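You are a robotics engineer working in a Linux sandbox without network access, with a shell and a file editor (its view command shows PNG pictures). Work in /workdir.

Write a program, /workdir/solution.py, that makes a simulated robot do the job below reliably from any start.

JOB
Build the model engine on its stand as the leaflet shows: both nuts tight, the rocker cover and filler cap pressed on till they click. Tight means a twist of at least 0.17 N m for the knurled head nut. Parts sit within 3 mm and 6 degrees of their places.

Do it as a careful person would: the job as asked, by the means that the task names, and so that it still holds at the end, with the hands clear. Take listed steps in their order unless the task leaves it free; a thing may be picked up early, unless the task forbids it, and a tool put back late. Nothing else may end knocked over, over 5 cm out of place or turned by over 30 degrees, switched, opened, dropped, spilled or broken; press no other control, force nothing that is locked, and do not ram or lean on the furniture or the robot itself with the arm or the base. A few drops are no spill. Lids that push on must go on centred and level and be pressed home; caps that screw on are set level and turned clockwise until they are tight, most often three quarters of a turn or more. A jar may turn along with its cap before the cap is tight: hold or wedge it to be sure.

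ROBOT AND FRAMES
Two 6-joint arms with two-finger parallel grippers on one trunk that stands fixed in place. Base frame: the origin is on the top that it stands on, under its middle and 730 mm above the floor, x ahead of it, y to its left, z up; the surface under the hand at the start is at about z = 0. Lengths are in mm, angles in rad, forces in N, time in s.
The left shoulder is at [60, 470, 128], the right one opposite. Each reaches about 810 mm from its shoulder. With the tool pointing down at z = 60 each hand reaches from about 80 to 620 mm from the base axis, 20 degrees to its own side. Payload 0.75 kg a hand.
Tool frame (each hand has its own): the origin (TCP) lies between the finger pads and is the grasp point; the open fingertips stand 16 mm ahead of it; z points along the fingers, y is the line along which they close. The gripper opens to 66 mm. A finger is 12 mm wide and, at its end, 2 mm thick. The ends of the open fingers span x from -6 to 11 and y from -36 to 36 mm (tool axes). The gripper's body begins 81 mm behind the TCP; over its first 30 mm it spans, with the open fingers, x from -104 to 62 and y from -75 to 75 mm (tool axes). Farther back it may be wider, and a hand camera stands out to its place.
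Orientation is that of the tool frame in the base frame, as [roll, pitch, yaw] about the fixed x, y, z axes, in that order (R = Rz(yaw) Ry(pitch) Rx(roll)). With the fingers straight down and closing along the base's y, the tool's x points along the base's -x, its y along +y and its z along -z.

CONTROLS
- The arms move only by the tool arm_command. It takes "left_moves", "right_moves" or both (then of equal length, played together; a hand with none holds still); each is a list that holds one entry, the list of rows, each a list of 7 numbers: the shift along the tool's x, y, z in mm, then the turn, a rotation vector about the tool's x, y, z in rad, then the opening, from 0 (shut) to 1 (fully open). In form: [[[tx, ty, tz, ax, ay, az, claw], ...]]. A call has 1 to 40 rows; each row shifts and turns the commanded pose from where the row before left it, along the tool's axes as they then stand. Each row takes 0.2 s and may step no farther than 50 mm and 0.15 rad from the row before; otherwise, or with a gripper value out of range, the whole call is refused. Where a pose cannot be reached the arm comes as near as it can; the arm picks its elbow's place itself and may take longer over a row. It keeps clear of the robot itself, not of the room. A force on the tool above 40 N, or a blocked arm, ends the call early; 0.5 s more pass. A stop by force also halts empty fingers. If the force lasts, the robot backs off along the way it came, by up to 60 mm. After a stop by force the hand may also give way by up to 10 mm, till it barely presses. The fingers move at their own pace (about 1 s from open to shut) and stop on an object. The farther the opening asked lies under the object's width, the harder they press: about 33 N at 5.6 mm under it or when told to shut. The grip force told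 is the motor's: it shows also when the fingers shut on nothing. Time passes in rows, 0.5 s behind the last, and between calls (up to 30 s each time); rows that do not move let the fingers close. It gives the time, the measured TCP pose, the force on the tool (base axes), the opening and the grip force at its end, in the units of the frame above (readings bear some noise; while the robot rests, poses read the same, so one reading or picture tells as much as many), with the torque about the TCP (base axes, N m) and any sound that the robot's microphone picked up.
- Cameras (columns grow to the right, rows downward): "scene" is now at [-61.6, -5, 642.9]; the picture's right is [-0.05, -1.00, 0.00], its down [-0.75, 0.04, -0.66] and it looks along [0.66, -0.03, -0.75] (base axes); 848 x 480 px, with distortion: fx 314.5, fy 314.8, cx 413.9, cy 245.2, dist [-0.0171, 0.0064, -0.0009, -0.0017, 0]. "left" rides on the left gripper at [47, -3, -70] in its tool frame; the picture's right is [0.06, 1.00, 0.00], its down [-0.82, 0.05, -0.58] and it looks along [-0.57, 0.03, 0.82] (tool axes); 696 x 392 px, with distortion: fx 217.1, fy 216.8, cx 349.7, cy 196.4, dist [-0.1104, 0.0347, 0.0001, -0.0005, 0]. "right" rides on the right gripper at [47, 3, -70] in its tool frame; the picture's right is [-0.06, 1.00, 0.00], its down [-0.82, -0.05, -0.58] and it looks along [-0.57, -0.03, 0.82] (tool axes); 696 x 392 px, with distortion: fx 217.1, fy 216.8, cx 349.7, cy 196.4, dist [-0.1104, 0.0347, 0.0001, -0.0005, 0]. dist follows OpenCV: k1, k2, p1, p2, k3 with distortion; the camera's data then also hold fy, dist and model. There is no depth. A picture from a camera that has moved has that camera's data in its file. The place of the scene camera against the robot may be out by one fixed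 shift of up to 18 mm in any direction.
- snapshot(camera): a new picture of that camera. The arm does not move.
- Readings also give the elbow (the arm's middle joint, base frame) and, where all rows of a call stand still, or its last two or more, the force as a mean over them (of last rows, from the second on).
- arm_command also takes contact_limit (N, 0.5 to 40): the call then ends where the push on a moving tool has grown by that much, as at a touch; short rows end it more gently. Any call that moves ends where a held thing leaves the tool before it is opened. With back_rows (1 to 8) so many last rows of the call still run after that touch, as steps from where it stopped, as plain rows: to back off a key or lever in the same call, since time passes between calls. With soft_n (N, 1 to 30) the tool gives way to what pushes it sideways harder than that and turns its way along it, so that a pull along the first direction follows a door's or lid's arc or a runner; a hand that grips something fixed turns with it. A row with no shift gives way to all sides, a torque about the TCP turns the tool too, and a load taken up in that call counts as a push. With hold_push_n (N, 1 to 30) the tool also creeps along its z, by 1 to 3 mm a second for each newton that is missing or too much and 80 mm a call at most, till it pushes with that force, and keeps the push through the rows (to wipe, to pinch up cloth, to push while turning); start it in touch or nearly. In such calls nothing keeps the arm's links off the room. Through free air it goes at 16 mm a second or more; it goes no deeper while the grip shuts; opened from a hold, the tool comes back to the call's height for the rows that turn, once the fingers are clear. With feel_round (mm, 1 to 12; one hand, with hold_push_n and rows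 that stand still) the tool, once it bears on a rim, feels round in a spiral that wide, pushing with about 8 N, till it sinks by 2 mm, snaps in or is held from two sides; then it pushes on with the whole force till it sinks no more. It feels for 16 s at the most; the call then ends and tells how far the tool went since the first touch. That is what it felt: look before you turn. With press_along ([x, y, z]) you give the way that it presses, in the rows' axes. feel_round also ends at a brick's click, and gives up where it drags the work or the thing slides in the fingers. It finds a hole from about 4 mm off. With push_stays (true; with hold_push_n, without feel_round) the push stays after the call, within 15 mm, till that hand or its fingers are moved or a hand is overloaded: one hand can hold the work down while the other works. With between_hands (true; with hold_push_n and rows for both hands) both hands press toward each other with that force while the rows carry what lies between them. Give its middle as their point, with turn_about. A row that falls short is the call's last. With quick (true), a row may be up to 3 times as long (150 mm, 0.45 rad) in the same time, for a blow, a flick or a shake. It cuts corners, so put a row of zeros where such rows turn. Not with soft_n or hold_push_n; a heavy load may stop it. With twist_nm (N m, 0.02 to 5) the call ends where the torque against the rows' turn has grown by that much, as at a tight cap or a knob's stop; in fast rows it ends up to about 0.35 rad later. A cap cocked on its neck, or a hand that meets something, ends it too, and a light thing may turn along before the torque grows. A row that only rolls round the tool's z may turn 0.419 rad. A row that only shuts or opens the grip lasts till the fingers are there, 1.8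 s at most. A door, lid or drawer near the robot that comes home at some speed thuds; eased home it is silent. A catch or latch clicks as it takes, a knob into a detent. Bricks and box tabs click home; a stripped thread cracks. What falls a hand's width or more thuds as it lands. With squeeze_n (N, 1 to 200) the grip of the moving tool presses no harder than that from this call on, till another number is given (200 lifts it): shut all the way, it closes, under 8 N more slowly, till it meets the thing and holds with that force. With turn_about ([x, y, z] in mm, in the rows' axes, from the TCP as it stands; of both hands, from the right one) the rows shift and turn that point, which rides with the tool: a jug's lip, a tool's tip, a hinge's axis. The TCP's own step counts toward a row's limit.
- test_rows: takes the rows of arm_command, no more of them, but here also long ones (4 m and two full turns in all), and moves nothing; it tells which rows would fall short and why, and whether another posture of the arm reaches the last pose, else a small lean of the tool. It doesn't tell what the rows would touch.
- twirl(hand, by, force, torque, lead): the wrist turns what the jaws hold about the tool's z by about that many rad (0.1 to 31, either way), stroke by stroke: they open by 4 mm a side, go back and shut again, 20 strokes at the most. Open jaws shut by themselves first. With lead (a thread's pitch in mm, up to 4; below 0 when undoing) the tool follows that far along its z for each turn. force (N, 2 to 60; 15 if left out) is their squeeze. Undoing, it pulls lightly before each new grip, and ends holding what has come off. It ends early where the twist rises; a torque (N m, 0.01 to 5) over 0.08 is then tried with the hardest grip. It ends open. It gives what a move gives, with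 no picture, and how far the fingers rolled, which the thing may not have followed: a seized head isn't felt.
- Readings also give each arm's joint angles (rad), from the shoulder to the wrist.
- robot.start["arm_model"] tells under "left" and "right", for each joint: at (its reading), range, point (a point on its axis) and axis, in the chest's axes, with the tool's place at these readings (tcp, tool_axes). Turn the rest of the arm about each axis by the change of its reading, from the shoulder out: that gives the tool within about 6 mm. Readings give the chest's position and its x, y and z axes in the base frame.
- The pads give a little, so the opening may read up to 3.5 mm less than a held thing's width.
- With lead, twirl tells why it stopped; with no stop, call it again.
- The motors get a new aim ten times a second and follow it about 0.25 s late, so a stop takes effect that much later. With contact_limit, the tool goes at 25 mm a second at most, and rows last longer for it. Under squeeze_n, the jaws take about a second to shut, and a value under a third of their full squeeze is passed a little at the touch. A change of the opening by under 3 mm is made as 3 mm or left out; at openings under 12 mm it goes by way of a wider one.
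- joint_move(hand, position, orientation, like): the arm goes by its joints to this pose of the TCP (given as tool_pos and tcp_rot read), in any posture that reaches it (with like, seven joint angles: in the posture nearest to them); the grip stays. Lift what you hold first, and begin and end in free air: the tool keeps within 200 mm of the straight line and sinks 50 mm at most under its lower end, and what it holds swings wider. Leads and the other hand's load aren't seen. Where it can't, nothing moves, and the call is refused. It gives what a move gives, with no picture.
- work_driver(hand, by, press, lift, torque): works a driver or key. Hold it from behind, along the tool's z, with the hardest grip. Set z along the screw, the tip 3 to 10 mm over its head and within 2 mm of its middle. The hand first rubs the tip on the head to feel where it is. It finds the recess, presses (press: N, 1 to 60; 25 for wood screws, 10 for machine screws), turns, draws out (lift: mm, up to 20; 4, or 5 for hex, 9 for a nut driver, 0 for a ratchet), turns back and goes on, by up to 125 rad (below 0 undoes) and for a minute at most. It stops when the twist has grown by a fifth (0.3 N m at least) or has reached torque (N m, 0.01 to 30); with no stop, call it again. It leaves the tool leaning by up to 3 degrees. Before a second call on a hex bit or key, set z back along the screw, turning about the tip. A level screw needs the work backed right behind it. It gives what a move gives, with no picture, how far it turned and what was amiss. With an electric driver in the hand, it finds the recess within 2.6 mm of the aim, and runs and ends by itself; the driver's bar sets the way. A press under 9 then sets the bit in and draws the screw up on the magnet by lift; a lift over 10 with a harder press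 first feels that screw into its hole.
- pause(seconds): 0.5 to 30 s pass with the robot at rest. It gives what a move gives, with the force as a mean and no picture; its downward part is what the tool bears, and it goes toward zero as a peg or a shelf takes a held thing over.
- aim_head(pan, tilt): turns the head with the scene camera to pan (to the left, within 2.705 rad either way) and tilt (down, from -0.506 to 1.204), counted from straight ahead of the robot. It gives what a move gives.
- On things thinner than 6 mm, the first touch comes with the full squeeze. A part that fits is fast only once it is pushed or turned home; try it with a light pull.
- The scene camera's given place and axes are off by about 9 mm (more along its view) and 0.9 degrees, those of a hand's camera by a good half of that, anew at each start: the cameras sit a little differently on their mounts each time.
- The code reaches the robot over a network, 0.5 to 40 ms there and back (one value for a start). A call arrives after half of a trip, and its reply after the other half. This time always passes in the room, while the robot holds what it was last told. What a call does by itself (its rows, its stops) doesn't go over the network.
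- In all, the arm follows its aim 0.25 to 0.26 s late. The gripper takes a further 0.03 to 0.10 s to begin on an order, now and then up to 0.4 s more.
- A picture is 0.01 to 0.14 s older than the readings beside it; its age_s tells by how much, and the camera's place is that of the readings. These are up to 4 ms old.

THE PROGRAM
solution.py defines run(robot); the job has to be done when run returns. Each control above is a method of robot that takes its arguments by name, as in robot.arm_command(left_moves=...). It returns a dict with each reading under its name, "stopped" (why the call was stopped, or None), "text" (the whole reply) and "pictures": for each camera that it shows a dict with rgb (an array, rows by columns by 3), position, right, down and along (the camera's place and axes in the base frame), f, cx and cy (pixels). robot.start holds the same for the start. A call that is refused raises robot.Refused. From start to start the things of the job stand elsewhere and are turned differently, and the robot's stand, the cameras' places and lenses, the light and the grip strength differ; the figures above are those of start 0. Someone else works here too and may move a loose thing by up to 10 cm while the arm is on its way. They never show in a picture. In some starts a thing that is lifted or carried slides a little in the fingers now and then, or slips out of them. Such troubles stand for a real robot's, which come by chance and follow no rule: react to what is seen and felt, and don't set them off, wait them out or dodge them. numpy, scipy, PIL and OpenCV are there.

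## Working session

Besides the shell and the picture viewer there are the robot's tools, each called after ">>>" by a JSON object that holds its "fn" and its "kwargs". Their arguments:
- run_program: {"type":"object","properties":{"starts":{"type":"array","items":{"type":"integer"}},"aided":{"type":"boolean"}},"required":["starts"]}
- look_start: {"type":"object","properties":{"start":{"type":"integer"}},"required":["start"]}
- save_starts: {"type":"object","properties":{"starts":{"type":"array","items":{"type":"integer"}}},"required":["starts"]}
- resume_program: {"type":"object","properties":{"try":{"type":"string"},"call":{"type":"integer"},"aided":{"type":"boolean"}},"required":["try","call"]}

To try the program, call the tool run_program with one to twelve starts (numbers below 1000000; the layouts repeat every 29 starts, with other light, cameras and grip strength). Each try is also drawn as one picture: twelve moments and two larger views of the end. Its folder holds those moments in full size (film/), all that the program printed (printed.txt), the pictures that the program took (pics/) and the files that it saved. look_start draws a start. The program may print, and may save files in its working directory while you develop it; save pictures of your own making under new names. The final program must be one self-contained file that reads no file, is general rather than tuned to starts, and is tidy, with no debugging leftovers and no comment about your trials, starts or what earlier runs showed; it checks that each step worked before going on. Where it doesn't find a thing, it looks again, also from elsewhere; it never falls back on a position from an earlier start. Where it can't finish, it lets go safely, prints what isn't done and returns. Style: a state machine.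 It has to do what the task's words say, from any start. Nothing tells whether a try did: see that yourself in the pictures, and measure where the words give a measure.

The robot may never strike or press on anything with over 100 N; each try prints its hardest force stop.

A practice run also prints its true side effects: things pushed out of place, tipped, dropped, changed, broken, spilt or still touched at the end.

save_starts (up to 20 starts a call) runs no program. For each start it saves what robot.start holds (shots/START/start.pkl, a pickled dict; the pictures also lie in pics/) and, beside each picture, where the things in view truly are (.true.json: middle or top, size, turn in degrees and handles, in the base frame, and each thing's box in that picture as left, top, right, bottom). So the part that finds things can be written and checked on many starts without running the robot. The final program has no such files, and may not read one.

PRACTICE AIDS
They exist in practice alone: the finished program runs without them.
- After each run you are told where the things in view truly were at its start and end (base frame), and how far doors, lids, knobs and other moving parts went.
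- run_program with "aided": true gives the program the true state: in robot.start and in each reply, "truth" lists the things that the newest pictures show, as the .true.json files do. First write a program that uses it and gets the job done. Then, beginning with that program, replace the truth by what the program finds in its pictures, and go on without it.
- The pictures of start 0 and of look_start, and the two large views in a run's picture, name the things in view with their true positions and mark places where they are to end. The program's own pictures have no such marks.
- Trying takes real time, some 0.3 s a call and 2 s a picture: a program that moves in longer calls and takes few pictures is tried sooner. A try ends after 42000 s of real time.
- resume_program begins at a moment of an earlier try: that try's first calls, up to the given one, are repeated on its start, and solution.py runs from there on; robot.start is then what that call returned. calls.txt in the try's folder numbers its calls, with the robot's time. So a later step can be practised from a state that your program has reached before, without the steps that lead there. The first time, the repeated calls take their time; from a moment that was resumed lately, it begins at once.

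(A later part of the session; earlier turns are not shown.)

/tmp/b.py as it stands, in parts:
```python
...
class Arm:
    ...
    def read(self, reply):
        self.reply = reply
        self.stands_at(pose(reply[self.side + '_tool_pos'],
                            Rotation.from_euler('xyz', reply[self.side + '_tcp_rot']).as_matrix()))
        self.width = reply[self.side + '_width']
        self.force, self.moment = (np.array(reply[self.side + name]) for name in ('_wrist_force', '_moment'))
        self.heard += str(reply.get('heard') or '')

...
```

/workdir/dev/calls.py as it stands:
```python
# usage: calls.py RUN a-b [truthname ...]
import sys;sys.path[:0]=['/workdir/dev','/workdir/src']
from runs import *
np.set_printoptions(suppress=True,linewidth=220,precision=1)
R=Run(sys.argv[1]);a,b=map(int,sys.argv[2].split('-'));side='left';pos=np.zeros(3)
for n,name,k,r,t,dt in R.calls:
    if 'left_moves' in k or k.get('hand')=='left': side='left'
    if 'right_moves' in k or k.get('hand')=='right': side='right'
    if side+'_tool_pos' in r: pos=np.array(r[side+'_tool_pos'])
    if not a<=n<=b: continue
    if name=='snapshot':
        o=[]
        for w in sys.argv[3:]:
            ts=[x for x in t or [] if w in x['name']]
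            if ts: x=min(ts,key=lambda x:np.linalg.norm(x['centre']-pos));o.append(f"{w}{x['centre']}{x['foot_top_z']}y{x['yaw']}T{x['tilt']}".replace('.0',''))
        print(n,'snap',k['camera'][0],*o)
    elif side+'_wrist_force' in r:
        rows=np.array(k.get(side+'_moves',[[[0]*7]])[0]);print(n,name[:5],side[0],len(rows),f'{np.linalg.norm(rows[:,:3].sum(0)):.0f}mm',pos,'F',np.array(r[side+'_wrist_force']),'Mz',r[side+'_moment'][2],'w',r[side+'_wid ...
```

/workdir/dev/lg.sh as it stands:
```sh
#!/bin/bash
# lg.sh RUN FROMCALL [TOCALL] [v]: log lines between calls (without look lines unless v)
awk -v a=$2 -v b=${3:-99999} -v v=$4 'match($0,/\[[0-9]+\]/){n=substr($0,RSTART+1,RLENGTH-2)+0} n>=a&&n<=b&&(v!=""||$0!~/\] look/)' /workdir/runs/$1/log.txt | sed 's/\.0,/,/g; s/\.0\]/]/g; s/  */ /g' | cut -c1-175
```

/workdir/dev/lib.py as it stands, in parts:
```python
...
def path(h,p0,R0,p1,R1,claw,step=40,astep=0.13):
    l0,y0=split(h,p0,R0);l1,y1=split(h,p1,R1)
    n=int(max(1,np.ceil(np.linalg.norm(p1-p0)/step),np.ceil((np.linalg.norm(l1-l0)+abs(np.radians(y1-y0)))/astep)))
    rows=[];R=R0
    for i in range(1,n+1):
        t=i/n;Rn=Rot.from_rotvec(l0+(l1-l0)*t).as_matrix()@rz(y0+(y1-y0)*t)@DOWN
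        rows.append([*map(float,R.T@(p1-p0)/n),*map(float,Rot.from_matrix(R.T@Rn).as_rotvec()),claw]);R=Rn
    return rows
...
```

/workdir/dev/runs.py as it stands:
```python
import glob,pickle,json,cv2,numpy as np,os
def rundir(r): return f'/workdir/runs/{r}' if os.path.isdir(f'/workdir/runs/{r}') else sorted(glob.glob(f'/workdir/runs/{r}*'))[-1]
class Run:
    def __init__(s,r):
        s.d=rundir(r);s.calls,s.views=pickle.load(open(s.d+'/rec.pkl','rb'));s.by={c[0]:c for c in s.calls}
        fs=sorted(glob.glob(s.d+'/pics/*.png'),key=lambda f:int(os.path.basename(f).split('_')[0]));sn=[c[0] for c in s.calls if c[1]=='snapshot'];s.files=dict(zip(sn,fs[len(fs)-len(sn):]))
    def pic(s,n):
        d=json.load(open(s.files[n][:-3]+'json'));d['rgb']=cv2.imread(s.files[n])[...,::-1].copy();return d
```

```bash
cd /workdir && dev/lg.sh 051_start318 424 490 | cut -c1-250 | head -90; python3 dev/calls.py 051_start318 426-486 | cut -c1-260
```

```text
== [424] t=504 real=1098 CHECK gasket me [273.4 -38.8 95.4] z94.7 y55.9 T0.1 | true [267, -42, 108] [106, 109] y-125.0 T0
 share 0.87
 seated True [ 0.1 -0.5 1.9 0. 0.1 -0.1]
 seated True [ 0.1 -0.5 1.9 0. 0.1 -0.1]
== [426] t=506 real=1100 CHOOSE head 
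== [426] t=506 real=1100 PICK head me [ 460.6 -255.8 22.5] z9.0 y-88.2 T0.2 | true [456, -260, 28] [9, 47] y-89.0 T0
 move head right cost 0.6 mounts True lean [0, 0] goal [274.3 -39.2 96.2] T0
 [437] arm_command stopped in row 6 (right hand): the held thing left the tool; the commanded pose is now the measured one {}
Setback: stopped in row 6 (right hand): the held thing left the tool; the commanded pose is now the measured one
== [437] t=522 real=1134 RECOVER head me [ 460.5 -255.8 57.9] z44.4 y-87.9 T0.5 | true [457, -260, 28] [9, 47] y-88.0 T0
== [442] t=527 real=1138 SEARCH head me [ 460.3 -256.1 55.9] z42.4 y-87.9 T0.5 | true [457, -260, 28] [9, 47] y-88.0 T0
 ADOPT head 0.79 True me [ 460.2 -255.8 22.5] z9.0 y-87.9 T0.0 | true [455, -260, 28] [9, 47] y-89.0 T0
== [445] t=532 real=1144 CHOOSE head me [ 460.2 -255.8 22.5] z9.0 y-87.9 T0.0 | true [455, -260, 28] [9, 47] y-89.0 T0
== [445] t=532 real=1144 PICK head me [ 460.2 -255.8 22.5] z9.0 y-87.9 T0.0 | true [455, -260, 28] [9, 47] y-89.0 T0
 move head right cost 0.6 mounts True lean [0, 0] goal [273.8 -38.8 96.2] T0
== [456] t=544 real=1172 INSERT head me [ 460.7 -257.2 56.8] z43.3 y-88.3 T0.5 | true [456, -261, 62] [43, 81] y-89.0 T0
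 [457] arm_command stopped in row 9 (right hand): the held thing left the tool; the commanded pose is now the measured one {'heard': 'thud'}
Setback: stopped in row 9 (right hand): the held thing left the tool; the commanded pose is now the measured one
== [457] t=546 real=1178 RECOVER head me [ 419.8 -173.6 118.5] z105.0 y-43.7 T0.4 | true [456, -261, 62] [43, 81] y-89.0 T0
== [462] t=552 real=1182 SEARCH head me [ 419.3 -174.3 118.4] z105.0 y-43.7 T0.7 | true [456, -261, 62] [43, 81] y-89.0 T0
 ADOPT head 0.81 True me [ 436.7 -200.1 22.5] z9.0 y-58.5 T0.0 | true [432, -205, 28] [9, 47] y-59.0 T0
== [465] t=555 real=1186 CHOOSE head me [ 436.7 -200.1 22.5] z9.0 y-58.5 T0.0 | true [432, -205, 28] [9, 47] y-59.0 T0
== [465] t=555 real=1186 PICK head me [ 436.7 -200.1 22.5] z9.0 y-58.5 T0.0 | true [432, -205, 28] [9, 47] y-59.0 T0
 move head right cost 0.6 mounts True lean [0, 0] goal [273.7 -38.5 96.2] T0
== [476] t=566 real=1211 INSERT head me [ 437. -200.3 56.9] z43.4 y-58.2 T0.7 | true [432, -204, 63] [43, 82] y-59.0 T0
 [482] arm_command stopped in row 5 (right hand): the held thing left the tool; the commanded pose is now the measured one {}
Setback: stopped in row 5 (right hand): the held thing left the tool; the commanded pose is now the measured one
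== [482] t=574 real=1229 RECOVER head me [314.5 -65.6 166.7] z153.2 y56.4 T0.3 | true [267, -39, 177] [158, 197] y56.0 T1
== [487] t=579 real=1232 SEARCH head me [314.8 -65.6 165.6] z152.1 y56.5 T0.3 | true [267, -39, 177] [158, 197] y56.0 T1
426 snap l
427 arm_c l 20 431mm [268.5 373.8 232.9] F [ 2.5 -1.5  1.5] Mz -0.04 w 59.5  
428 arm_c r 15 227mm [ 455.3 -268.    94.5] F [-3.6 -3.7 -0.1] Mz 0.05 w 33.1  
429 snap r
430 arm_c r 3 29mm [ 455.5 -265.5   70.9] F [ 0.2 -0.9  2.1] Mz 0.02 w 33.1  
431 snap r
432 arm_c r 4 18mm [ 453.7 -265.5   53.1] F [ 1.2 -0.1  2.8] Mz -0.02 w 33.1  
433 snap r
434 arm_c r 4 8mm [ 454.8 -264.5   44.8] F [0.5 0.4 1.5] Mz -0.06 w 33.1  
435 arm_c r 2 7mm [ 455.  -264.2   44.8] F [ 1.7 -0.1  2.8] Mz 0.04 w 22.6  
436 snap r
437 arm_c r 6 43mm [ 454.4 -264.6   80.5] F [-2.1 -0.9 -1.3] Mz 0.0 w 0.0  stopped in row 6 (right hand): the held thing left
438 pause r 1 0mm [ 454.4 -264.6   80.5] F [-1.2 -1.5 -0.6] Mz 0.0 w 0.0  
440 joint r 1 0mm [ 453.8 -265.1   80.6] F [-2.2 -1.8 -0.7] Mz -0.02 w 0.0  
441 arm_c r 2 4mm [ 454.4 -264.9   78.5] F [-5.  -2.2 -0.3] Mz 0.0 w 31.0  
442 arm_c r 5 40mm [ 455.2 -264.5  106.9] F [ 0.2 -0.4 -1.9] Mz -0.05 w 31.0  
443 arm_c r 15 214mm [ 297.5 -406.4  231.7] F [2.8 2.6 1. ] Mz -0.04 w 31.0  
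444 aim_h r 1 0mm [ 297.5 -406.9  231.6] F [2.5 2.5 0.9] Mz -0.05 w 31.0  
445 snap s
446 arm_c r 15 225mm [ 453.5 -267.5   96.3] F [-5.2 -3.1 -0.8] Mz 0.04 w 34.1  
447 snap r
448 arm_c r 3 30mm [ 453.4 -266.2   71.4] F [ 0.7 -0.1  1.8] Mz 0.04 w 34.1  
449 snap r
450 arm_c r 4 18mm [ 453.6 -265.4   52.8] F [2.3 0.2 1.3] Mz 0.03 w 34.1  
451 snap r
452 arm_c r 4 8mm [ 454.  -265.3   45.3] F [1.4 0.9 2.6] Mz 0.0 w 34.1  
453 arm_c r 2 8mm [ 454.3 -265.7   45.3] F [3.6 1.1 1.5] Mz 0.02 w 22.6  
454 snap r
455 arm_c r 6 43mm [ 454.  -266.5   79.4] F [ 0.4  0.9 -3. ] Mz -0.02 w 22.6  
456 snap r
457 arm_c r 24 280mm [ 418.9 -185.   141. ] F [ 0.2 -0.2  0.1] Mz -0.03 w 0.0 thud stopped in row 9 (right hand): the held thing left
458 pause r 1 0mm [ 418.9 -185.   141. ] F [-0.1  0.6 -1.1] Mz -0.01 w 0.0  
460 joint r 1 0mm [ 418.4 -185.4  141. ] F [-2.9 -1.9 -1.1] Mz -0.02 w 0.0  
461 arm_c r 2 2mm [ 418.5 -185.7  141. ] F [ 0.   0.1 -0.2] Mz 0.07 w 31.0  
462 arm_c r 5 37mm [ 418.2 -185.4  169.9] F [ 0.9  0.1 -3.3] Mz -0.04 w 31.0  
463 arm_c r 10 242mm [ 297.4 -406.7  231.1] F [4.1 1.8 1.6] Mz -0.03 w 31.0  
464 aim_h r 1 0mm [ 297.3 -407.5  231. ] F [3.8 1.1 1.8] Mz -0.06 w 31.0  
465 snap s
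466 arm_c r 11 255mm [ 434.6 -212.1   95.8] F [-4.2 -2.8 -0.4] Mz 0.11 w 34.1  
467 snap r
468 arm_c r 3 30mm [ 432.8 -212.7   71.1] F [2.  0.7 1.2] Mz 0.08 w 34.1  
469 snap r
470 arm_c r 4 18mm [ 432.4 -212.3   52.1] F [1.3 0.  1.5] Mz 0.05 w 34.1  
471 snap r
472 arm_c r 3 8mm [ 431.7 -211.    44.8] F [ 0.1 -0.8  1.8] Mz -0.05 w 34.1  
473 arm_c r 2 8mm [ 432.5 -210.4   44.8] F [1.5 0.5 0.2] Mz -0.05 w 22.6  
474 snap r
475 arm_c r 6 43mm [ 432.6 -210.3   79.4] F [ 0.1  0.7 -2.5] Mz 0.02 w 22.6  
476 snap r
477 arm_c r 20 243mm [276.1 -41.5 193.8] F [-2.4 -6.5 -4. ] Mz -0.08 w 22.6  
478 snap r
479 snap s
480 arm_c r 4 10mm [276.7 -42.7 193. ] F [ 1.9  3.9 -0.1] Mz -0.1 w 22.6  
481 snap r
482 arm_c r 5 55mm [320.2 -72.2 188.4] F [-0.1 -1.4 -0.4] Mz 0.01 w 0.0  stopped in row 5 (right hand): the held thing left
483 pause r 1 0mm [320.2 -72.2 188.4] F [-1.5 -1.6 -0.8] Mz 0.02 w 0.0  
485 joint r 1 0mm [319.9 -72.7 188.4] F [-0.7 -3.  -0.9] Mz 0.01 w 0.0  
486 arm_c r 2 3mm [320.4 -72.1 187.4] F [3.7 6.6 2.1] Mz -0.03 w 31.0  
```

```bash
cd /workdir && sed -n 1,420p src/l_handling.py
```

```text
from k_scout import *
# ----------------------------------------------------------------------------
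# Handling one part
# ----------------------------------------------------------------------------

SLID = spread((3.5, 0.4, 3), (1.5, 8, 1.5))
HARDEST = 33.0  # N: more than any push fit takes
TIGHT, TIGHT_ENOUGH = 0.25, 0.21  # N m: the 0.17 that are asked for, with margins for the reading


class Setback(Exception):
    """A step did not work out."""


class Handling:
    OFFSETS = lattice(*[np.arange(-4, 4.1, 0.25)] * 2, [0])

    def __init__(self, world, move, seat):
        self.world, self.move, self.arm, self.part, self.kind = world, move, move.arm, move.part, move.part.kind
        self.host, self.spot = world.named(self.kind.host or 'stand'), pose(seat)
        self.idle_twists = [0.07]

    @property
    def seat(self):
        return self.host.world @ self.spot

    def jolted(self, by=0.7):
        """The stand is light, and any touch may have moved it."""
        self.world.stand.loosen(spread((by, by, 0.05), (0.05, 0.05, 0.4)))

    def rise(self, by):
        here = self.arm.tool.world
        self.arm.go(lifted(self.arm, here, here[2, 3] + by), 12, 1)

    def grip_pose(self):
        tool = self.kind.most_like(self.part.world, self.move.start) @ self.move.grasp.tool
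        tips = apply(tool, np.vstack([hand_points(self.kind.width), hand_points(opening_for(self.kind))]))
        return pose(max((self.world.floor_at(tips) + 1.5 - tips[:, 2]).max(), 0) * Z) @ tool

    def reach(self):
        """Brings the open hand over the part, and tells whether it still lies there."""
        arm, part = self.arm, self.part
        park(self.world, arm)
        arm.opening, planned = opening_for(self.kind), self.grip_pose()
        clear = max(self.kind.height - self.kind.lowest, 18)
        fly(self.world, arm, lifted(arm, pose((clear + 35) * Z) @ planned))
        leeway = ROLLED if self.kind.ways == ROUND else SHIFTED
        seen = self.world.look(arm, (part, leeway)).shows(part)
        if length((self.grip_pose() - planned)[:3, 3]) > 15:
            return False
        arm.go(lifted(arm, pose((clear + (8 if seen else 20)) * Z) @ self.grip_pose()), still=1)
        part.found = self.world.look(arm, (part, leeway)).shows(part)
        return part.found and length((self.grip_pose() - planned)[:3, 3]) < 15

    def take(self):
        arm, part, kind = self.arm, self.part, self.kind
        arm.go(pose(8 * Z) @ self.grip_pose(), 10, 1)
        self.world.look(arm, (part, ROLLED / 2))
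        goal = self.grip_pose()
        arm.go(goal, 4)
        miss = (arm.tool.world - goal)[:3, 3]
        for _ in range(4):
            if length(miss[:2]) > 1.8 or abs(miss[2]) > 2:
                miss = arm.settle(goal)
        ideal = inverse(goal) @ part.world
        arm.jaws(0, kind.squeeze)
        if not -4.5 < arm.width - kind.width < 2.5:
            arm.jaws(opening_for(kind))
            self.rise(40)
            part.found = False
            raise Setback(f'the fingers did not close on the {kind.name}')
        part.hand_to(arm.tool)
        arm.heard = ''
        part.loosen(spread((0.7, 1.5, 0.5), (1, 1, 1.5)), part.pivot)
        part.oversize.loosen(0.5)
        part.pin(arm.tool, ideal, spread((50, 0.2, 50), (1, 90, 0.4)), part.pivot)
        self.world.look(arm, (part, 0.7 * SLID))
        if kind is not STAND:
            self.rise(35)
            self.watch()

    def watch(self, *others):
        """Sees whether the part is still in the hand, and how it sits there."""
        if self.arm.width < self.kind.width - 7:
            raise Setback(f'the {self.kind.name} slipped out of the fingers')
        self.part.loosen(spread((0.2, 0.03, 0.2), (0.1, 0.5, 0.05)), self.part.pivot)
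        return self.world.look(self.arm, (self.part, SLID), *others)

    def sink(self, point, height, target, most=0, stride=12):
        """Takes a point of the tool down till a height has fallen to a target, and pushes harder where held back."""
        arm, down, force = self.arm, -self.seat[:3, 2], 0
        creep = arm.CREEP * unit((arm.tool.world[:3, 3] - arm.linkage.shoulder) * (1, 1, 0))
        axes = arm.tool.world[:3, :3]
        while height() > target and force <= max(most, 2.5) and arm.force[2] < HARDEST and not self.clicked:
            if force and self.skidded:
                break
            before = height()
            step = np.clip(before - target + 2, 3, min(stride, 6) if force else stride)
            goal = pose(apply(arm.tool.world, point) + step * down - creep - axes @ point, axes)
            arm.push(goal, force * down, point)
            print(f'      sink {step:.1f} F{force} -> {height():.1f}', self.miss()[0], arm.force, round(length(rotvec(axes.T @ arm.tool.world[:3, :3])) / DEG, 1))  # DEBUG
            if before - height() < 0.35 * step:
                force += 2.5 if force < 5 else 5
            else:
                axes, force = arm.tool.world[:3, :3], force * (force >= 5)
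        return height()

    def lower(self, target, most=0, stride=12):
        return self.sink(self.part.local[:3, 3], self.height, target, most, stride)

    @property
    def clicked(self):
        """Whether the part has snapped home, and has not popped out since."""
        return self.kind.clicks and self.arm.heard.rfind('snap') > self.arm.heard.rfind('pop')

    @property
    def skidded(self):
        """Whether a small part is sliding off the rim of its seat, where a harder push would tip it in the fingers."""
        return (self.part.held and self.move.mounts and not self.kind.spans_studs
                and self.height() > self.kind.depth - 2.5 and length(self.miss()[0]) > 2.4)

    def release(self, parent, opening):
        self.part.hand_to(parent)
        self.arm.jaws(opening)

    def holding_at(self, place):
        """The tool's pose that holds the part at a place, as it now sits in the fingers."""
        return leaned(self.arm, place @ inverse(self.part.local), self.part.local[:3, 3])

    def set_down(self):
        arm, part, move = self.arm, self.part, self.move
        goal = self.kind.most_like(move.goal, move.goal @ move.grasp.tool @ part.local)
        fly(self.world, arm, self.holding_at(pose(22 * Z) @ goal))
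        self.watch()
        arm.go(self.holding_at(pose(5 * Z) @ goal), 6)
        self.sink(NIL, lambda: part.world[2, 3] - goal[2, 3], -1, stride=4)
        self.release(GROUND, opening_for(self.kind))
        lying, axis = tilt_of(goal) > 45 * DEG, part.world[:3, 2]
        settled = pose(NIL, rot(swing(axis, unit(axis * (1, 1, 0)) if lying else Z))) @ part.world
        settled[:3, 3] = *part.world[:2, 3], goal[2, 3] if lying else min(goal[2, 3], BOARD_TOP)
        part.put(GROUND, settled, spread(0.4, 0.3))
        part.loosen(NUDGED, part.pivot)
        self.rise(45)
        part.found = self.world.look(arm, (part, 2 * ROLLED)).shows(part)

    def turn_back(self):
        """Changes the move, so that the part goes back to where it was taken from."""
        self.move = replace(self.move, goal=self.move.start, mounts=False)

    def drag(self):
        """Slides the stand along the board, as it is too heavy to lift."""
        arm, stand, force = self.arm, self.part, 3
        goal = self.move.goal @ inverse(stand.local)
        heading = unit((goal - arm.tool.world)[:3, 3] * (1, 1, 0))
        while (left := (goal - arm.tool.world)[:3, 3] @ heading) > 9 and force <= 15:
            arm.push(blend(arm.tool.world, goal, min(20 / left, 1)), force * heading, TIP * Z)
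            print(f'      drag F{force} {left:.0f}', (goal - arm.tool.world)[:3, 3], arm.force)  # DEBUG
            force += 1.5 * ((goal - arm.tool.world)[:3, 3] @ heading > left - 4)
        self.release(GROUND, WIDEST)
        stand.loosen(spread((4, 4, 1), (0.7, 0.7, 2)))
        self.rise(60)
        stand.found = self.world.look(arm, (stand, SHIFTED)).shows(stand)

    def height(self):
        return (inverse(self.seat) @ self.part.world)[2, 3]

    def over_seat(self, height):
        planned = self.move.goal @ self.move.grasp.tool @ self.part.local
        return self.holding_at(self.kind.most_like(self.seat, planned) @ pose(height * Z))

    def miss(self):
        """How far the part's underside is off to the side of its seat, and by how much it is turned."""
        ideal = self.kind.most_like(self.seat, self.part.world) @ pose(self.height() * Z)
        return (self.part.world - ideal)[:3, 3], rotvec(self.part.world[:3, :3] @ ideal[:3, :3].T)[2]

    def watch_seat(self):
        return self.watch((self.world.stand, NUDGED), (self.host, None))

    def sees_seat(self):
        return any(map(self.watch_seat().shows, (self.world.stand, self.host)))

    def carry(self):
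        """Brings the part over its seat, and finds that with the hand's camera."""
        arm, world, depth = self.arm, self.world, self.kind.depth
        fly(world, arm, self.over_seat(depth + 30))
        if not self.sees_seat():
            if not any(world.look(eye, (world.stand, SHIFTED)).shows(world.stand) for eye in (None, arm)):
                raise Setback('the stand is not where it was')
            fly(world, arm, self.over_seat(depth + 30))
            self.watch_seat()
        if self.kind.spans_studs:
            for side in (-55, 55):
                arm.go(lifted(arm, pose(side * self.seat[:3, 1]) @ self.over_seat(depth + 22)), still=1)
                self.watch_seat()
            arm.go(self.over_seat(depth + 22))
        arm.go(self.over_seat(depth + 12), 10, 1)
        self.watch_seat()
        self.watch_from_afar()

    def watch_from_afar(self):
        """The scene camera sees from the side how a large part hangs in the fingers."""
        if self.kind.ways != ROUND and self.host is self.world.stand:
            self.world.look(None, (self.part, SLID))

    def align(self, offset):
        """Holds the part just over its seat, so far off to the side."""
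        for attempt in range(6):
            self.arm.come_down(pose(offset) @ self.over_seat(self.kind.depth + 5))
            self.watch_seat()
            aside, twist = self.miss()
            print('   align', offset, aside, round(twist / DEG, 1), round(self.height() - self.kind.depth, 1))  # DEBUG
            if length(aside - offset) + 0.7 * self.kind.size * abs(twist) < 0.8 + 0.15 * attempt:
                return
        if length(aside - offset) > 4:
            self.arm.aim_known = False
            raise Setback(f'the {self.kind.name} could not be held over its seat')

    def learn_from_rim(self):
        """A part that has met the rim of its seat shows at what height it truly is."""
        self.watch_seat()
        print('   rim', round(self.height() - self.kind.depth, 1), self.miss()[0], end='')  # DEBUG
        if -2 < self.height() - self.kind.depth < 5:
            self.part.oversize.loosen()
            relative = pose((self.kind.depth - self.height()) * Z) @ inverse(self.host.world) @ self.part.world
            self.part.pin(self.host, relative, spread((50, 50, 0.5), 90))
        print(' ->', round(self.height() - self.kind.depth, 1), self.miss()[0], round(100 * self.part.oversize.share, 1))  # DEBUG

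    def thread(self, force):
        """Works the part down over the tips of the studs, and tells whether it is past their shoulders."""
        kind, past = self.kind, self.kind.depth - STUD_TIP - 5
        self.lower(kind.depth - 4.5, force, 5)
        self.watch_seat()
        for _ in range(9):
            print('   thread', round(self.height() - past - 5, 1), round(self.askew(), 1), self.miss()[0])  # DEBUG
            if not (kind.rest + 3 if kind.rest else past) < self.upper_end() < kind.depth - 3:
                break
            if self.askew() > 2.5:
                self.level()
            self.arm.wiggle(-4.5 * self.seat[:3, 2] - np.clip(self.miss()[0], -1.2, 1.2), self.part.local[:3, 3])
            self.watch_seat()
        return self.upper_end() < past

    def slide_in(self, force):
        """Lets the part down onto its seat and presses it home, and tells whether it went all the way."""
        kind, play = self.kind, 12 if self.kind.spans_studs else max(4.5, self.kind.height / 13)
        if kind.spans_studs:
            started = self.thread(force)
        else:
            started = self.lower(kind.depth - 4, force) <= kind.depth - (2.5 if kind.clicks else 4) or self.clicked
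        if kind.name == 'gasket' or not started:
            return started and length(self.miss()[0]) < 6
        if kind.rest:
            self.lower(kind.rest + 1.5, kind.force + 5)
        elif length(self.miss()[0]) < play + 0.5 and (kind.clicks or 1.5 < self.lower(-3, 5) < 12):
            self.lower(-3, 40 if kind.clicks else 15 if kind.spans_studs else 25, 5)
        self.jolted(max(length(self.miss()[0]) / 2, 0.7))
        self.watch_seat()
        print('   end', round(self.height(), 1), self.miss()[0], round(self.askew(), 1))  # DEBUG
        if kind.clicks:
            return self.clicked
        return self.height() < kind.rest + 4 and length(self.miss()[0]) < play and self.askew() < 6

    def askew(self):
        """By how much the part's one end is higher than its middle."""
        return self.kind.size * abs((inverse(self.seat) @ self.part.world)[2, 0])

    def upper_end(self):
        return self.height() + self.askew()

    def level(self):
        """A part that is held back at one end tips in the fingers, and would jam on the studs."""
        self.arm.push(pose(self.miss()[0] / 2) @ self.over_seat(self.upper_end() + 1))

    def back_out(self):
        if self.kind.spans_studs:
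            self.level()
        self.rise(self.kind.depth + 10 - self.height())

    def get_clear(self):
        if self.move.mounts and length(self.miss()[0]) < 12 and self.height() < self.kind.depth + 5:
            self.back_out()
        self.rise(15)

    def leave_on_seat(self):
        kind, gasket = self.kind, self.world.named('gasket')
        self.release(self.host, kind.width + 8)
        self.part.seat_at(self.spot, spread((0.4, 0.4, 0.2 + kind.rest / 3), 0.4))
        if kind.name == 'head':
            gasket.seat_at(pose(gasket.kind.seats[0]), spread(0.4, 0.4))

    def insert(self):
        """Tries the likeliest place for the seat that it has not yet tried, till the part goes in."""
        chance = (1 + (length(self.OFFSETS) / 1.2) ** 2) ** -2
        for attempt in range(4 if self.kind.clicks else 7 if self.kind.ways == ROUND else 10):
            self.align(self.OFFSETS[chance.argmax()])
            chance *= 1 - 0.85 * np.exp(-(length(self.OFFSETS - self.miss()[0]) / 1.1) ** 2)
            if self.slide_in(min(5 * (attempt + (not self.kind.clicks)), self.kind.force)):
                return self.leave_on_seat()
            self.jolted()
            self.learn_from_rim()
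            self.back_out()
            self.watch_from_afar()
            if not self.sees_seat():
                self.carry()
        raise Setback(f'the {self.kind.name} would not go onto its seat')

    def in_place(self):
        """A gasket may still hang on the studs, as the head takes it down."""
        off = twist_of(inverse(self.spot) @ self.kind.most_like(self.part.local, self.spot))
        print('   seated', self.part.found, off * (1, 1, 1, 57, 57, 57))  # DEBUG
        if self.kind.name == 'gasket':
            return length(off[:2]) < 3 and off[2] < self.kind.depth - 8
        return length(off[:3]) < 4 and length(off[3:]) < 7 * DEG

    def look_at_seat(self):
        """Looks for the part on its seat, from other sides too where it is not seen in place."""
        world, part = self.world, self.part
        sought = (part, spread((2, 2, 4), 4)) if self.kind.ways == ROUND else (part, spread((10, 5, 4), 4), 0.56)
        focus, eyes, seen = ((world.stand, NUDGED), sought), [], False
        self.rise(45)
        self.jolted()
        view = world.look(self.arm, *focus)
        while view:
            print('   share', round(view.fits[part].share, 2))  # DEBUG
            seen |= view.shows(part)
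            eyes.append(view.camera.world[:3, 3])
            if (seen and self.in_place()) or len(eyes) == 3:
                break
            view = visit(world, apply(part.world, part.kind.height * Z), *focus, lowest=60, unlike=eyes, subject=part)
        return seen

    def write_off(self):
        """Takes a part that has left the fingers as loose, unless it is on its seat and needs no pressing home."""
        part, kind = self.part, self.kind
        over_seat = self.move.mounts and length(self.miss()[0]) < 5
        if over_seat:
            part.hand_to(self.host)
            part.seat_at(self.spot, spread((0.7, 0.7, 1 + kind.rest / 2), 1))
        part.found = over_seat and self.look_at_seat()
        part.mounted = part.found and length(self.miss()[0]) < 3 and (kind.name == 'piston' or not kind.force)
        if not part.mounted:
            part.hand_to(GROUND)

    def push_piston(self):
        """Pushes the piston down its bore with one fingertip, and tells whether it is down."""
        world, kind, bore = self.world, self.kind, self.spot[0, 3]
        self.rise(45)
        arm, axes, tip = piston_push(world, self.host.world @ pose((bore, 0, self.host.kind.height)))
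        if not arm:
            raise Setback('no finger can reach into the bore')
        self.arm, arm.opening, self.spot = arm, WIDEST, pose((bore, 0, BORES[bore]))

        def over(height):
            return pose(apply(self.host.world, (bore, 0, self.host.kind.height + height)) - axes @ tip, axes)

        park(world, arm)
        fly(world, arm, lifted(arm, over(kind.rest + 30)))
        world.look(arm, (world.stand, NUDGED), (self.host, None))
        for _ in range(4):
            arm.come_down(goal := over(kind.rest + 3))
            if length((arm.tool.world - goal)[:2, 3]) < 1.3:
                break
        self.jolted()
        self.part.seat_at(self.spot, spread((0.4, 0.4, 1.5), 0.4))
        return self.sink(tip, lambda: apply(inverse(self.seat) @ arm.tool.world, tip)[2] - kind.height, 1.2, 20) < 3

    def round_nut(self, higher=0):
        heading = bearing((inverse(self.seat) @ self.arm.tool.world)[:3, 1]) - np.pi / 2
        return leaned(self.arm, pose(higher * Z) @ over_nut(self.seat, heading), TIP * Z)

    def face_nut(self):
        """Brings the hand that reaches it best upright over the nut."""
        self.rise(25)
        self.arm = min(self.world.arms, key=lambda arm: turning_strain(arm, self.seat) - 0.3 * (arm is self.arm))
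        self.arm.opening = opening_for(self.kind)
        park(self.world, self.arm)
        fly(self.world, self.arm, lifted(self.arm, pose(25 * Z) @ over_nut(self.seat, outward(self.arm, self.seat))))

    def clear_roll(self, first):
        """The first angle of the last joint at which the open fingers pass beside the valve gear."""
        closing = bearing((inverse(self.seat) @ self.arm.tool.world)[:3, 1]) + self.arm.motors[5]
        return next(roll for roll in first + np.arange(0, np.pi, 0.05) if abs(np.sin(closing - roll)) > 0.75)

    def take_nut(self, first, squeeze):
        """Turns the open hand back well above the valve gear, lowers it round the nut and closes it."""
        arm = self.arm
        for higher in (14, 18, 22):
            arm.go(self.round_nut(higher), 6)
            if free := (arm.tool.world - self.round_nut())[2, 3] > 8:
                break
        arm.opening = opening_for(self.kind)
        if not free or arm.roll(self.clear_roll(first)):
            raise Setback('the hand did not come free of the nut')
        self.jolted()
        self.part.loosen(spread((0, 0, 0.6), 0))
        self.world.look(arm, (self.world.stand, NUDGED), (self.part, None))
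        for attempt in range(8):
            miss = arm.settle(self.round_nut())
            print('      nut miss', miss, self.part.local[:3, 3], arm.force[2])  # DEBUG
            if length(miss[:2]) < 1.3 + 0.2 * attempt and -3.5 < miss[2] < 1.7 + 0.12 * attempt:
                break
        else:
            raise Setback('the fingers did not get round the nut')
        arm.jaws(0, squeeze)
        if arm.width < self.kind.width - 6:
            raise Setback('the fingers did not close on the nut')

    def stroke(self, slowly):
        """Runs the nut down by most of a turn in a light grip, and tells whether it met resistance."""
        self.take_nut(-2.8, 8)
        stopped = self.arm.roll(2.8, 0.17 if slowly else 0.41, twist_nm=0.07)
        print('   stroke', round(self.arm.motors[5], 2), self.arm.moment[2], self.arm.width, (inverse(self.seat) @ self.arm.tool.world)[:3, 3])  # DEBUG
        if not stopped:
            self.idle_twists.append(self.arm.moment[2])
        self.arm.jaws(self.kind.width + 8)
        return bool(stopped) or self.idle_twists[-1] > np.median(self.idle_twists) + 0.08

    def tighten(self):
        """Turns the nut in small steps in the hardest grip, and tells whether it got tight."""
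        self.take_nut(-2.4, 200)
```

```bash
cd /workdir && for d in runs/0[2-5]*; do f=$d/printed.txt; [ -f $f ] || continue; n=$(grep -cE "Setback: .*(held thing left|slipped out)" $f); if [ $n -gt 0 ]; then echo -n "$d $n: "; awk '/^== /{last=$0} /Setback: .*(held thing left|slipped out)/{split(last,a," "); printf "%s %s %s %s | ", a[2],a[3],a[5],a[6]}' $f; echo; fi; done; ls runs | wc -l
```

```text
runs/029_start101 1:     | 
runs/043_start206 1:     | 
runs/043_start210 1:     | 
152
```

```bash
cd /workdir; ls runs/051_start318; cat dev/calls.py
```

```text
calls.txt
ck
film
film.png
log.txt
pics
printed.txt
rec.pkl
solution.py
# usage: calls.py RUN a-b [truthname ...]
import sys;sys.path[:0]=['/workdir/dev','/workdir/src']
from runs import *
np.set_printoptions(suppress=True,linewidth=220,precision=1)
R=Run(sys.argv[1]);a,b=map(int,sys.argv[2].split('-'));side='left';pos=np.zeros(3)
for n,name,k,r,t,dt in R.calls:
    if 'left_moves' in k or k.get('hand')=='left': side='left'
    if 'right_moves' in k or k.get('hand')=='right': side='right'
    if side+'_tool_pos' in r: pos=np.array(r[side+'_tool_pos'])
    if not a<=n<=b: continue
    if name=='snapshot':
        o=[]
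        for w in sys.argv[3:]:
            ts=[x for x in t or [] if w in x['name']]
            if ts: x=min(ts,key=lambda x:np.linalg.norm(x['centre']-pos));o.append(f"{w}{x['centre']}{x['foot_top_z']}y{x['yaw']}T{x['tilt']}".replace('.0',''))
        print(n,'snap',k['camera'][0],*o)
    elif side+'_wrist_force' in r:
        rows=np.array(k.get(side+'_moves',[[[0]*7]])[0]);print(n,name[:5],side[0],len(rows),f'{np.linalg.norm(rows[:,:3].sum(0)):.0f}mm',pos,'F',np.array(r[side+'_wrist_force']),'Mz',r[side+'_moment'][2],'w',r[side+'_width'],r.get('heard') or '',(r['stopped'] or '')[:50])
```

```bash
cd /workdir && for d in runs/0[2-5]*; do f=$d/log.txt; [ -f $f ] || continue; n=$(grep -cE "Setback: .*(held thing left|slipped out)" $f); if [ $n -gt 0 ]; then echo -n "$d $n: "; awk '/^== /{last=$0} /Setback: .*(held thing left|slipped out)/{split(last,a," "); printf "%s %s %s %s | ", a[2],a[3],a[5],a[6]}' $f; echo; fi; done; ls -d runs/0[2-5]*/log.txt | wc -l; grep -B2 -A2 "held thing" runs/043_start2{06,10}/printed.txt | head -20
```

```text
runs/020_start23 1: [549] t=823 INSERT gasket | 
runs/030_start113 1: [120] t=194 PICK radiator | 
runs/033_start112 1: [318] t=347 INSERT gasket | 
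runs/033_start113 2: [30] t=60 PICK block | [286] t=308 INSERT gasket | 
runs/036_start127 1: [555] t=549 INSERT gasket | 
runs/040_start119 1: [405] t=530 PICK gasket | 
runs/041_start127 2: [146] t=216 PICK block | [989] t=1145 INSERT air | 
runs/041_start143 1: [760] t=1056 INSERT head | 
runs/041_start149 2: [104] t=154 INSERT oil | [224] t=240 INSERT piston | 
runs/042_start152 1: [772] t=926 PICK gasket | 
runs/042_start165 1: [972] t=1135 INSERT gasket | 
runs/050_start231 1: [930] t=974 INSERT gasket | 
runs/051_start318 3: [426] t=506 PICK head | [456] t=544 INSERT head | [476] t=566 INSERT head | 
99
runs/043_start206/printed.txt:Setback: stopped in row 18 (right hand): the held thing left the tool; the commanded pose is now the measured one
runs/043_start206/printed.txt-Setback: no head was found
runs/043_start206/printed.txt-Setback: no head was found
--
runs/043_start210/printed.txt-Setback: the arm fell short
runs/043_start210/printed.txt-Setback: the arm fell short
runs/043_start210/printed.txt:Setback: stopped in row 6 (left hand): the held thing left the tool; the commanded pose is now the measured one
runs/043_start210/printed.txt-The engine is built.
```

View /workdir/runs/051_start318/film.png

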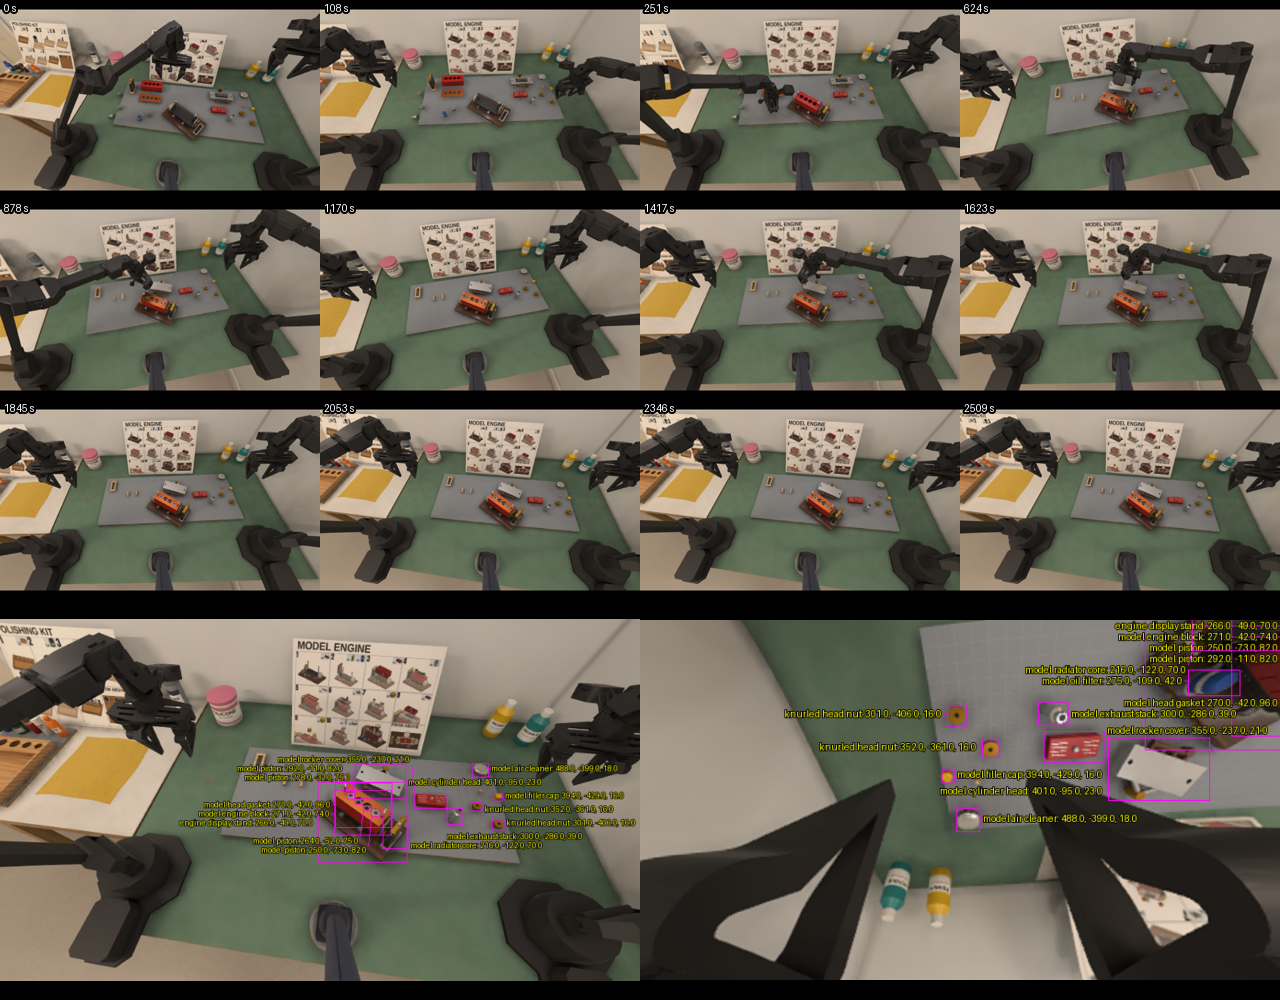

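```bash
cd /workdir && cat > /tmp/g.py <<'E'
import sys;sys.path[:0]=['/workdir/dev','/workdir/src']
from runs import *
import glob,os
np.set_printoptions(suppress=True,linewidth=220,precision=1)
for d in sorted(glob.glob('/workdir/runs/0[345]*')):
    if not os.path.exists(d+'/rec.pkl') or not os.path.exists(d+'/log.txt'): continue
    if 'held thing left' not in open(d+'/log.txt').read(): continue
    try: R=Run(os.path.basename(d))
    except Exception as e: print(d,e); continue
    last={};mx=0
    for n,name,k,r,t,dt in R.calls:
        side='left' if 'left_moves' in k else 'right' if 'right_moves' in k else None
        if not side or side+'_width' not in r: continue
        mx=max(mx,r[side+'_finger_force'])
        if r['stopped'] and 'held thing' in r['stopped']:
            print(os.path.basename(d),n,side,'before w,f',last.get(side),'after',r[side+'_width'],r[side+'_finger_force'],'max so far',mx,'t',r['clock'],r['stopped'][:20],len(k[side+'_moves'][0]))
        last[side]=(r[side+'_width'],r[side+'_finger_force'])
E
python3 /tmp/g.py; grep -n "Kind(" -A2 src/c_kit.py | cut -c1-170 | head -60
```

```text
030_start113 131 right before w,f (22.1, 33.5) after 0.0 23.9 max so far 33.5 t 210.0 stopped in row 6 (ri 6
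033_start112 361 left before w,f (51.9, 9.6) after 22.2 0.1 max so far 33.5 t 391.7 stopped in row 4 (le 4
033_start113 40 left before w,f (51.6, 33.0) after 0.0 23.9 max so far 33.0 t 72.1 stopped in row 6 (le 6
033_start113 654 left before w,f (51.6, 9.8) after 27.8 0.1 max so far 33.9 t 613.7 stopped in row 4 (le 5
036_start127 556 left before w,f (51.8, 9.4) after 23.0 0.0 max so far 33.8 t 552.7 stopped in row 9 (le 11
040_start119 416 left before w,f (51.8, 9.7) after 25.9 0.0 max so far 33.7 t 545.9 stopped in row 6 (le 6
040_start140 878 right before w,f (21.4, 7.0) after 0.0 7.1 max so far 33.9 t 1090.9 stopped in row 24 (r 27
041_start127 157 left before w,f (51.6, 32.8) after 0.0 24.5 max so far 33.6 t 231.1 stopped in row 6 (le 6
041_start127 728 right before w,f (22.1, 7.9) after 0.0 3.6 max so far 33.7 t 814.9 stopped in row 27 (r 27
041_start127 990 right before w,f (39.6, 33.0) after 0.0 22.1 max so far 33.9 t 1147.7 stopped in row 8 (ri 14
041_start143 761 right before w,f (22.3, 32.9) after 0.0 25.9 max so far 33.6 t 1058.7 stopped in row 10 (r 11
041_start149 107 left before w,f (18.0, 31.6) after 0.0 25.1 max so far 32.7 t 160.9 stopped in row 4 (le 4
041_start149 225 right before w,f (18.4, 31.7) after 0.0 25.3 max so far 32.7 t 242.9 stopped in row 7 (ri 11
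042_start152 790 left before w,f (51.4, 10.7) after 13.0 0.0 max so far 28.8 t 948.5 stopped in row 3 (le 6
042_start165 1069 left before w,f (51.9, 9.8) after 30.4 2.0 max so far 33.1 t 1269.2 stopped in row 4 (le 4
046_start206 10 right before w,f (22.2, 32.9) after 0.0 25.5 max so far 33.4 t 560.9 stopped in row 4 (ri 18
047_start206 17 right before w,f (13.3, 0.0) after 0.0 25.7 max so far 33.3 t 549.0 stopped in row 1 (ri 2
048_start206 74 right before w,f (22.4, 31.8) after 0.0 25.8 max so far 32.6 t 587.0 stopped in row 1 (ri 1
050_start231 931 left before w,f (51.7, 11.4) after 35.9 0.0 max so far 29.7 t 976.8 stopped in row 6 (le 11
050_start263 864 right before w,f (21.2, 8.6) after 14.8 5.9 max so far 33.8 t 805.9 stopped in row 5 (ri 28
051_start301 749 right before w,f (22.0, 8.7) after 0.0 0.6 max so far 33.9 t 813.9 stopped in row 24 (r 27
051_start318 437 right before w,f (22.6, 20.0) after 0.0 16.1 max so far 31.6 t 521.9 stopped in row 6 (ri 6
051_start318 457 right before w,f (22.6, 19.9) after 0.0 13.0 max so far 31.6 t 546.5 stopped in row 9 (ri 24
051_start318 482 right before w,f (22.6, 19.5) after 0.0 16.7 max so far 31.6 t 574.1 stopped in row 5 (ri 5
387:    Kind('radiator', radiator_shape(), 90, 2, 56, 79, 74, 'stand', ((-97, 0, BASE_TOP),), 10.3, force=10),
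388:    Kind('oil filter', filter_shape(), 34, ROUND, 20, 25, 20, 'stand', ((-52, -42, BASE_TOP),), 10.6, force=20),
389:    Kind('block', block_shape(), 42, 2, 52, 31, 21, **on_studs(DECK_TOP)),
390:    Kind('piston', piston_shape(), 24, ROUND, 20, 16, 11, 'block', tuple((x, 0, 17) for x in BORES), 25, rest=15,
391-         force=20, lying=lying_piston_shape(), sunk=crown_shape()),
392:    Kind('gasket', gasket_shape(), 1.5, 2, 52, 0.7, -5, **on_studs(BLOCK_TOP), rest=12, squeeze=12),
393:    Kind('head', head_shape(), 27, 1, 23, 24, 20.5, **on_studs(GASKET_TOP), squeeze=22),
394:    Kind('nut', nut_shape(), 14, ROUND, 23, 9, 3, **on_studs(HEAD_TOP, STUDS), rest=6.3),
395:    Kind('rocker cover', cover_shape(), 17, 2, 34, 9, 3, 'head', ((0, 0, 20),), 7, force=20, clicks=True),
396:    Kind('filler cap', cap_shape(), 14, ROUND, 17, 7, 3, 'rocker cover', ((0, 0, 17),), 6, force=20, clicks=True),
397:    Kind('exhaust stack', stack_shape(), 60, ROUND, 18, 33, 25, 'head', ((28, -38.5, 15.5),), 11.5,
398-         force=20, lying=lying_stack_shape()),
399:    Kind('air cleaner', cleaner_shape(), 18, ROUND, 41, 8, 3, 'head', ((0, 44, 28),), 10, force=20),
400-]
401:STAND = Kind('stand', stand_shape(), 60, 1, 52, 42, 36)
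402:BOARD = Kind('board', board_shape(), BOARD_TOP, 2)
403:LEAFLET = Kind('leaflet', leaflet_shape(), 256, 1)
404-PALM, FIXTURES, ROBOT = palm_shape(), fixtures_shape(), robot_shape()
```

```bash
cd /workdir && cat dev/mont.py; grep -n "PICK head" runs/051_start347/log.txt; ls runs/051_start318/pics | sed -n 1,5p; grep -n "def head_shape" -A28 src/c_kit.py
```

```text
# mont.py RUN calls... [-s scale] [-c x0,y0,x1,y1] [-n cols]: montage of a run's pictures -> pics/a.png
import sys,glob,cv2,numpy as np
a=sys.argv[1:];opt={}
for k in('-s','-c','-n'):
    if k in a: i=a.index(k);opt[k]=a[i+1];del a[i:i+2]
ims=[]
L=[l.split() for l in open(f'/workdir/runs/{a[0]}/calls.txt')];snaps=[int(l[0]) for l in L if l[-1]=='snapshot']
F=sorted((f for f in glob.glob(f'/workdir/runs/{a[0]}/pics/*.png') if '/000_' not in f),key=lambda f:int(f.split('/')[-1].split('_')[0]));F=dict(zip(snaps[::-1],F[::-1]))
for n in a[1:]:
    for f in [F[int(n)]]:
        im=cv2.imread(f)
        if '-c' in opt: x0,y0,x1,y1=map(int,opt['-c'].split(','));im=im[y0:y1,x0:x1]
        else: im=cv2.resize(im,(696,392))
        s=float(opt.get('-s',1));im=cv2.resize(im,None,fx=s,fy=s,interpolation=cv2.INTER_CUBIC if s>1 else cv2.INTER_AREA)
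        cv2.putText(im,n+f.split('_')[-1][0],(4,14),0,.5,(0,255,255),1);ims.append(im)
c=int(opt.get('-n',2))
while len(ims)%c: ims.append(ims[0]*0)
cv2.imwrite('/workdir/pics/a.png',np.vstack([np.hstack(ims[i:i+c]) for i in range(0,len(ims),c)]))
365:== [433] t=504 real=1106 PICK head me [ 461.3 -255.9   22.3] z8.8 y-88.2 T0.3 | true [456.0, -260.0, 28.0] [9.0, 47.0] y-89.0 T0
000_left.json
000_left.png
000_right.json
000_right.png
000_scene.json
111:def head_shape():
112-    s = Shape()
113-    s.box(*PLATE, 0, 20)
114-    s.rectangle(*PLATE, 20, (36, 16), LIGHT)
115-    s.uprights(*PLATE, 0, 20, 5, ANY)
116-    s.rectangle(*PLATE, 0, (20, 10), ANY, 'foot')
117-    for x in STUDS:
118-        s.circle(x, 0, 20, 3.55, 14, DARK)
119-    rail = (-33.4, 33.4, -11.4, 11.4)
120-    s.box(*rail, 19, 27)
121-    s.rectangle(*rail, 27, (24, 10), DARK, 'far')
122-    s.rectangle(*rail, 20, (24, 10), DARK, 'foot')
123-    s.drum(0, 44, 9.4, 8, 28)
124-    s.drum(0, 44, 5.3, 27, 38)
125-    s.rod(0, 44, 13, 28, 9.4, 8, YELLOW)
126-    s.rod(0, 44, 29, 38, 5.3, 4, YELLOW)
127-    s.circle(0, 44, 28, 9.4, 18, YELLOW, 'far')
128-    s.circle(0, 44, 38, 5.3, 16, ANY)
129-    s.box(-24, 24, 26, 40, 8, 15)
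130-    s.drum(28, -38.5, 7.7, 3, 15.5)
131-    s.drum(28, -38.5, 4, 14, 27)
132-    s.rod(28, -38.5, 3, 15.5, 7.7, 5, RED)
133-    s.circle(28, -38.5, 15.5, 7.7, 18, RED, 'far')
134-    s.circle(28, -38.5, 27, 4, 14, ANY)
135-    s.box(-31, 31, -43, -26, 4, 12)
136-    s.patch(lattice((-45, 0, 45), (-19, 19), [20]), Z, GREY)
137-    s.patch((0, 44, 28) + 7 * ring(6), Z, BRASS)
138-    return s
139-
```

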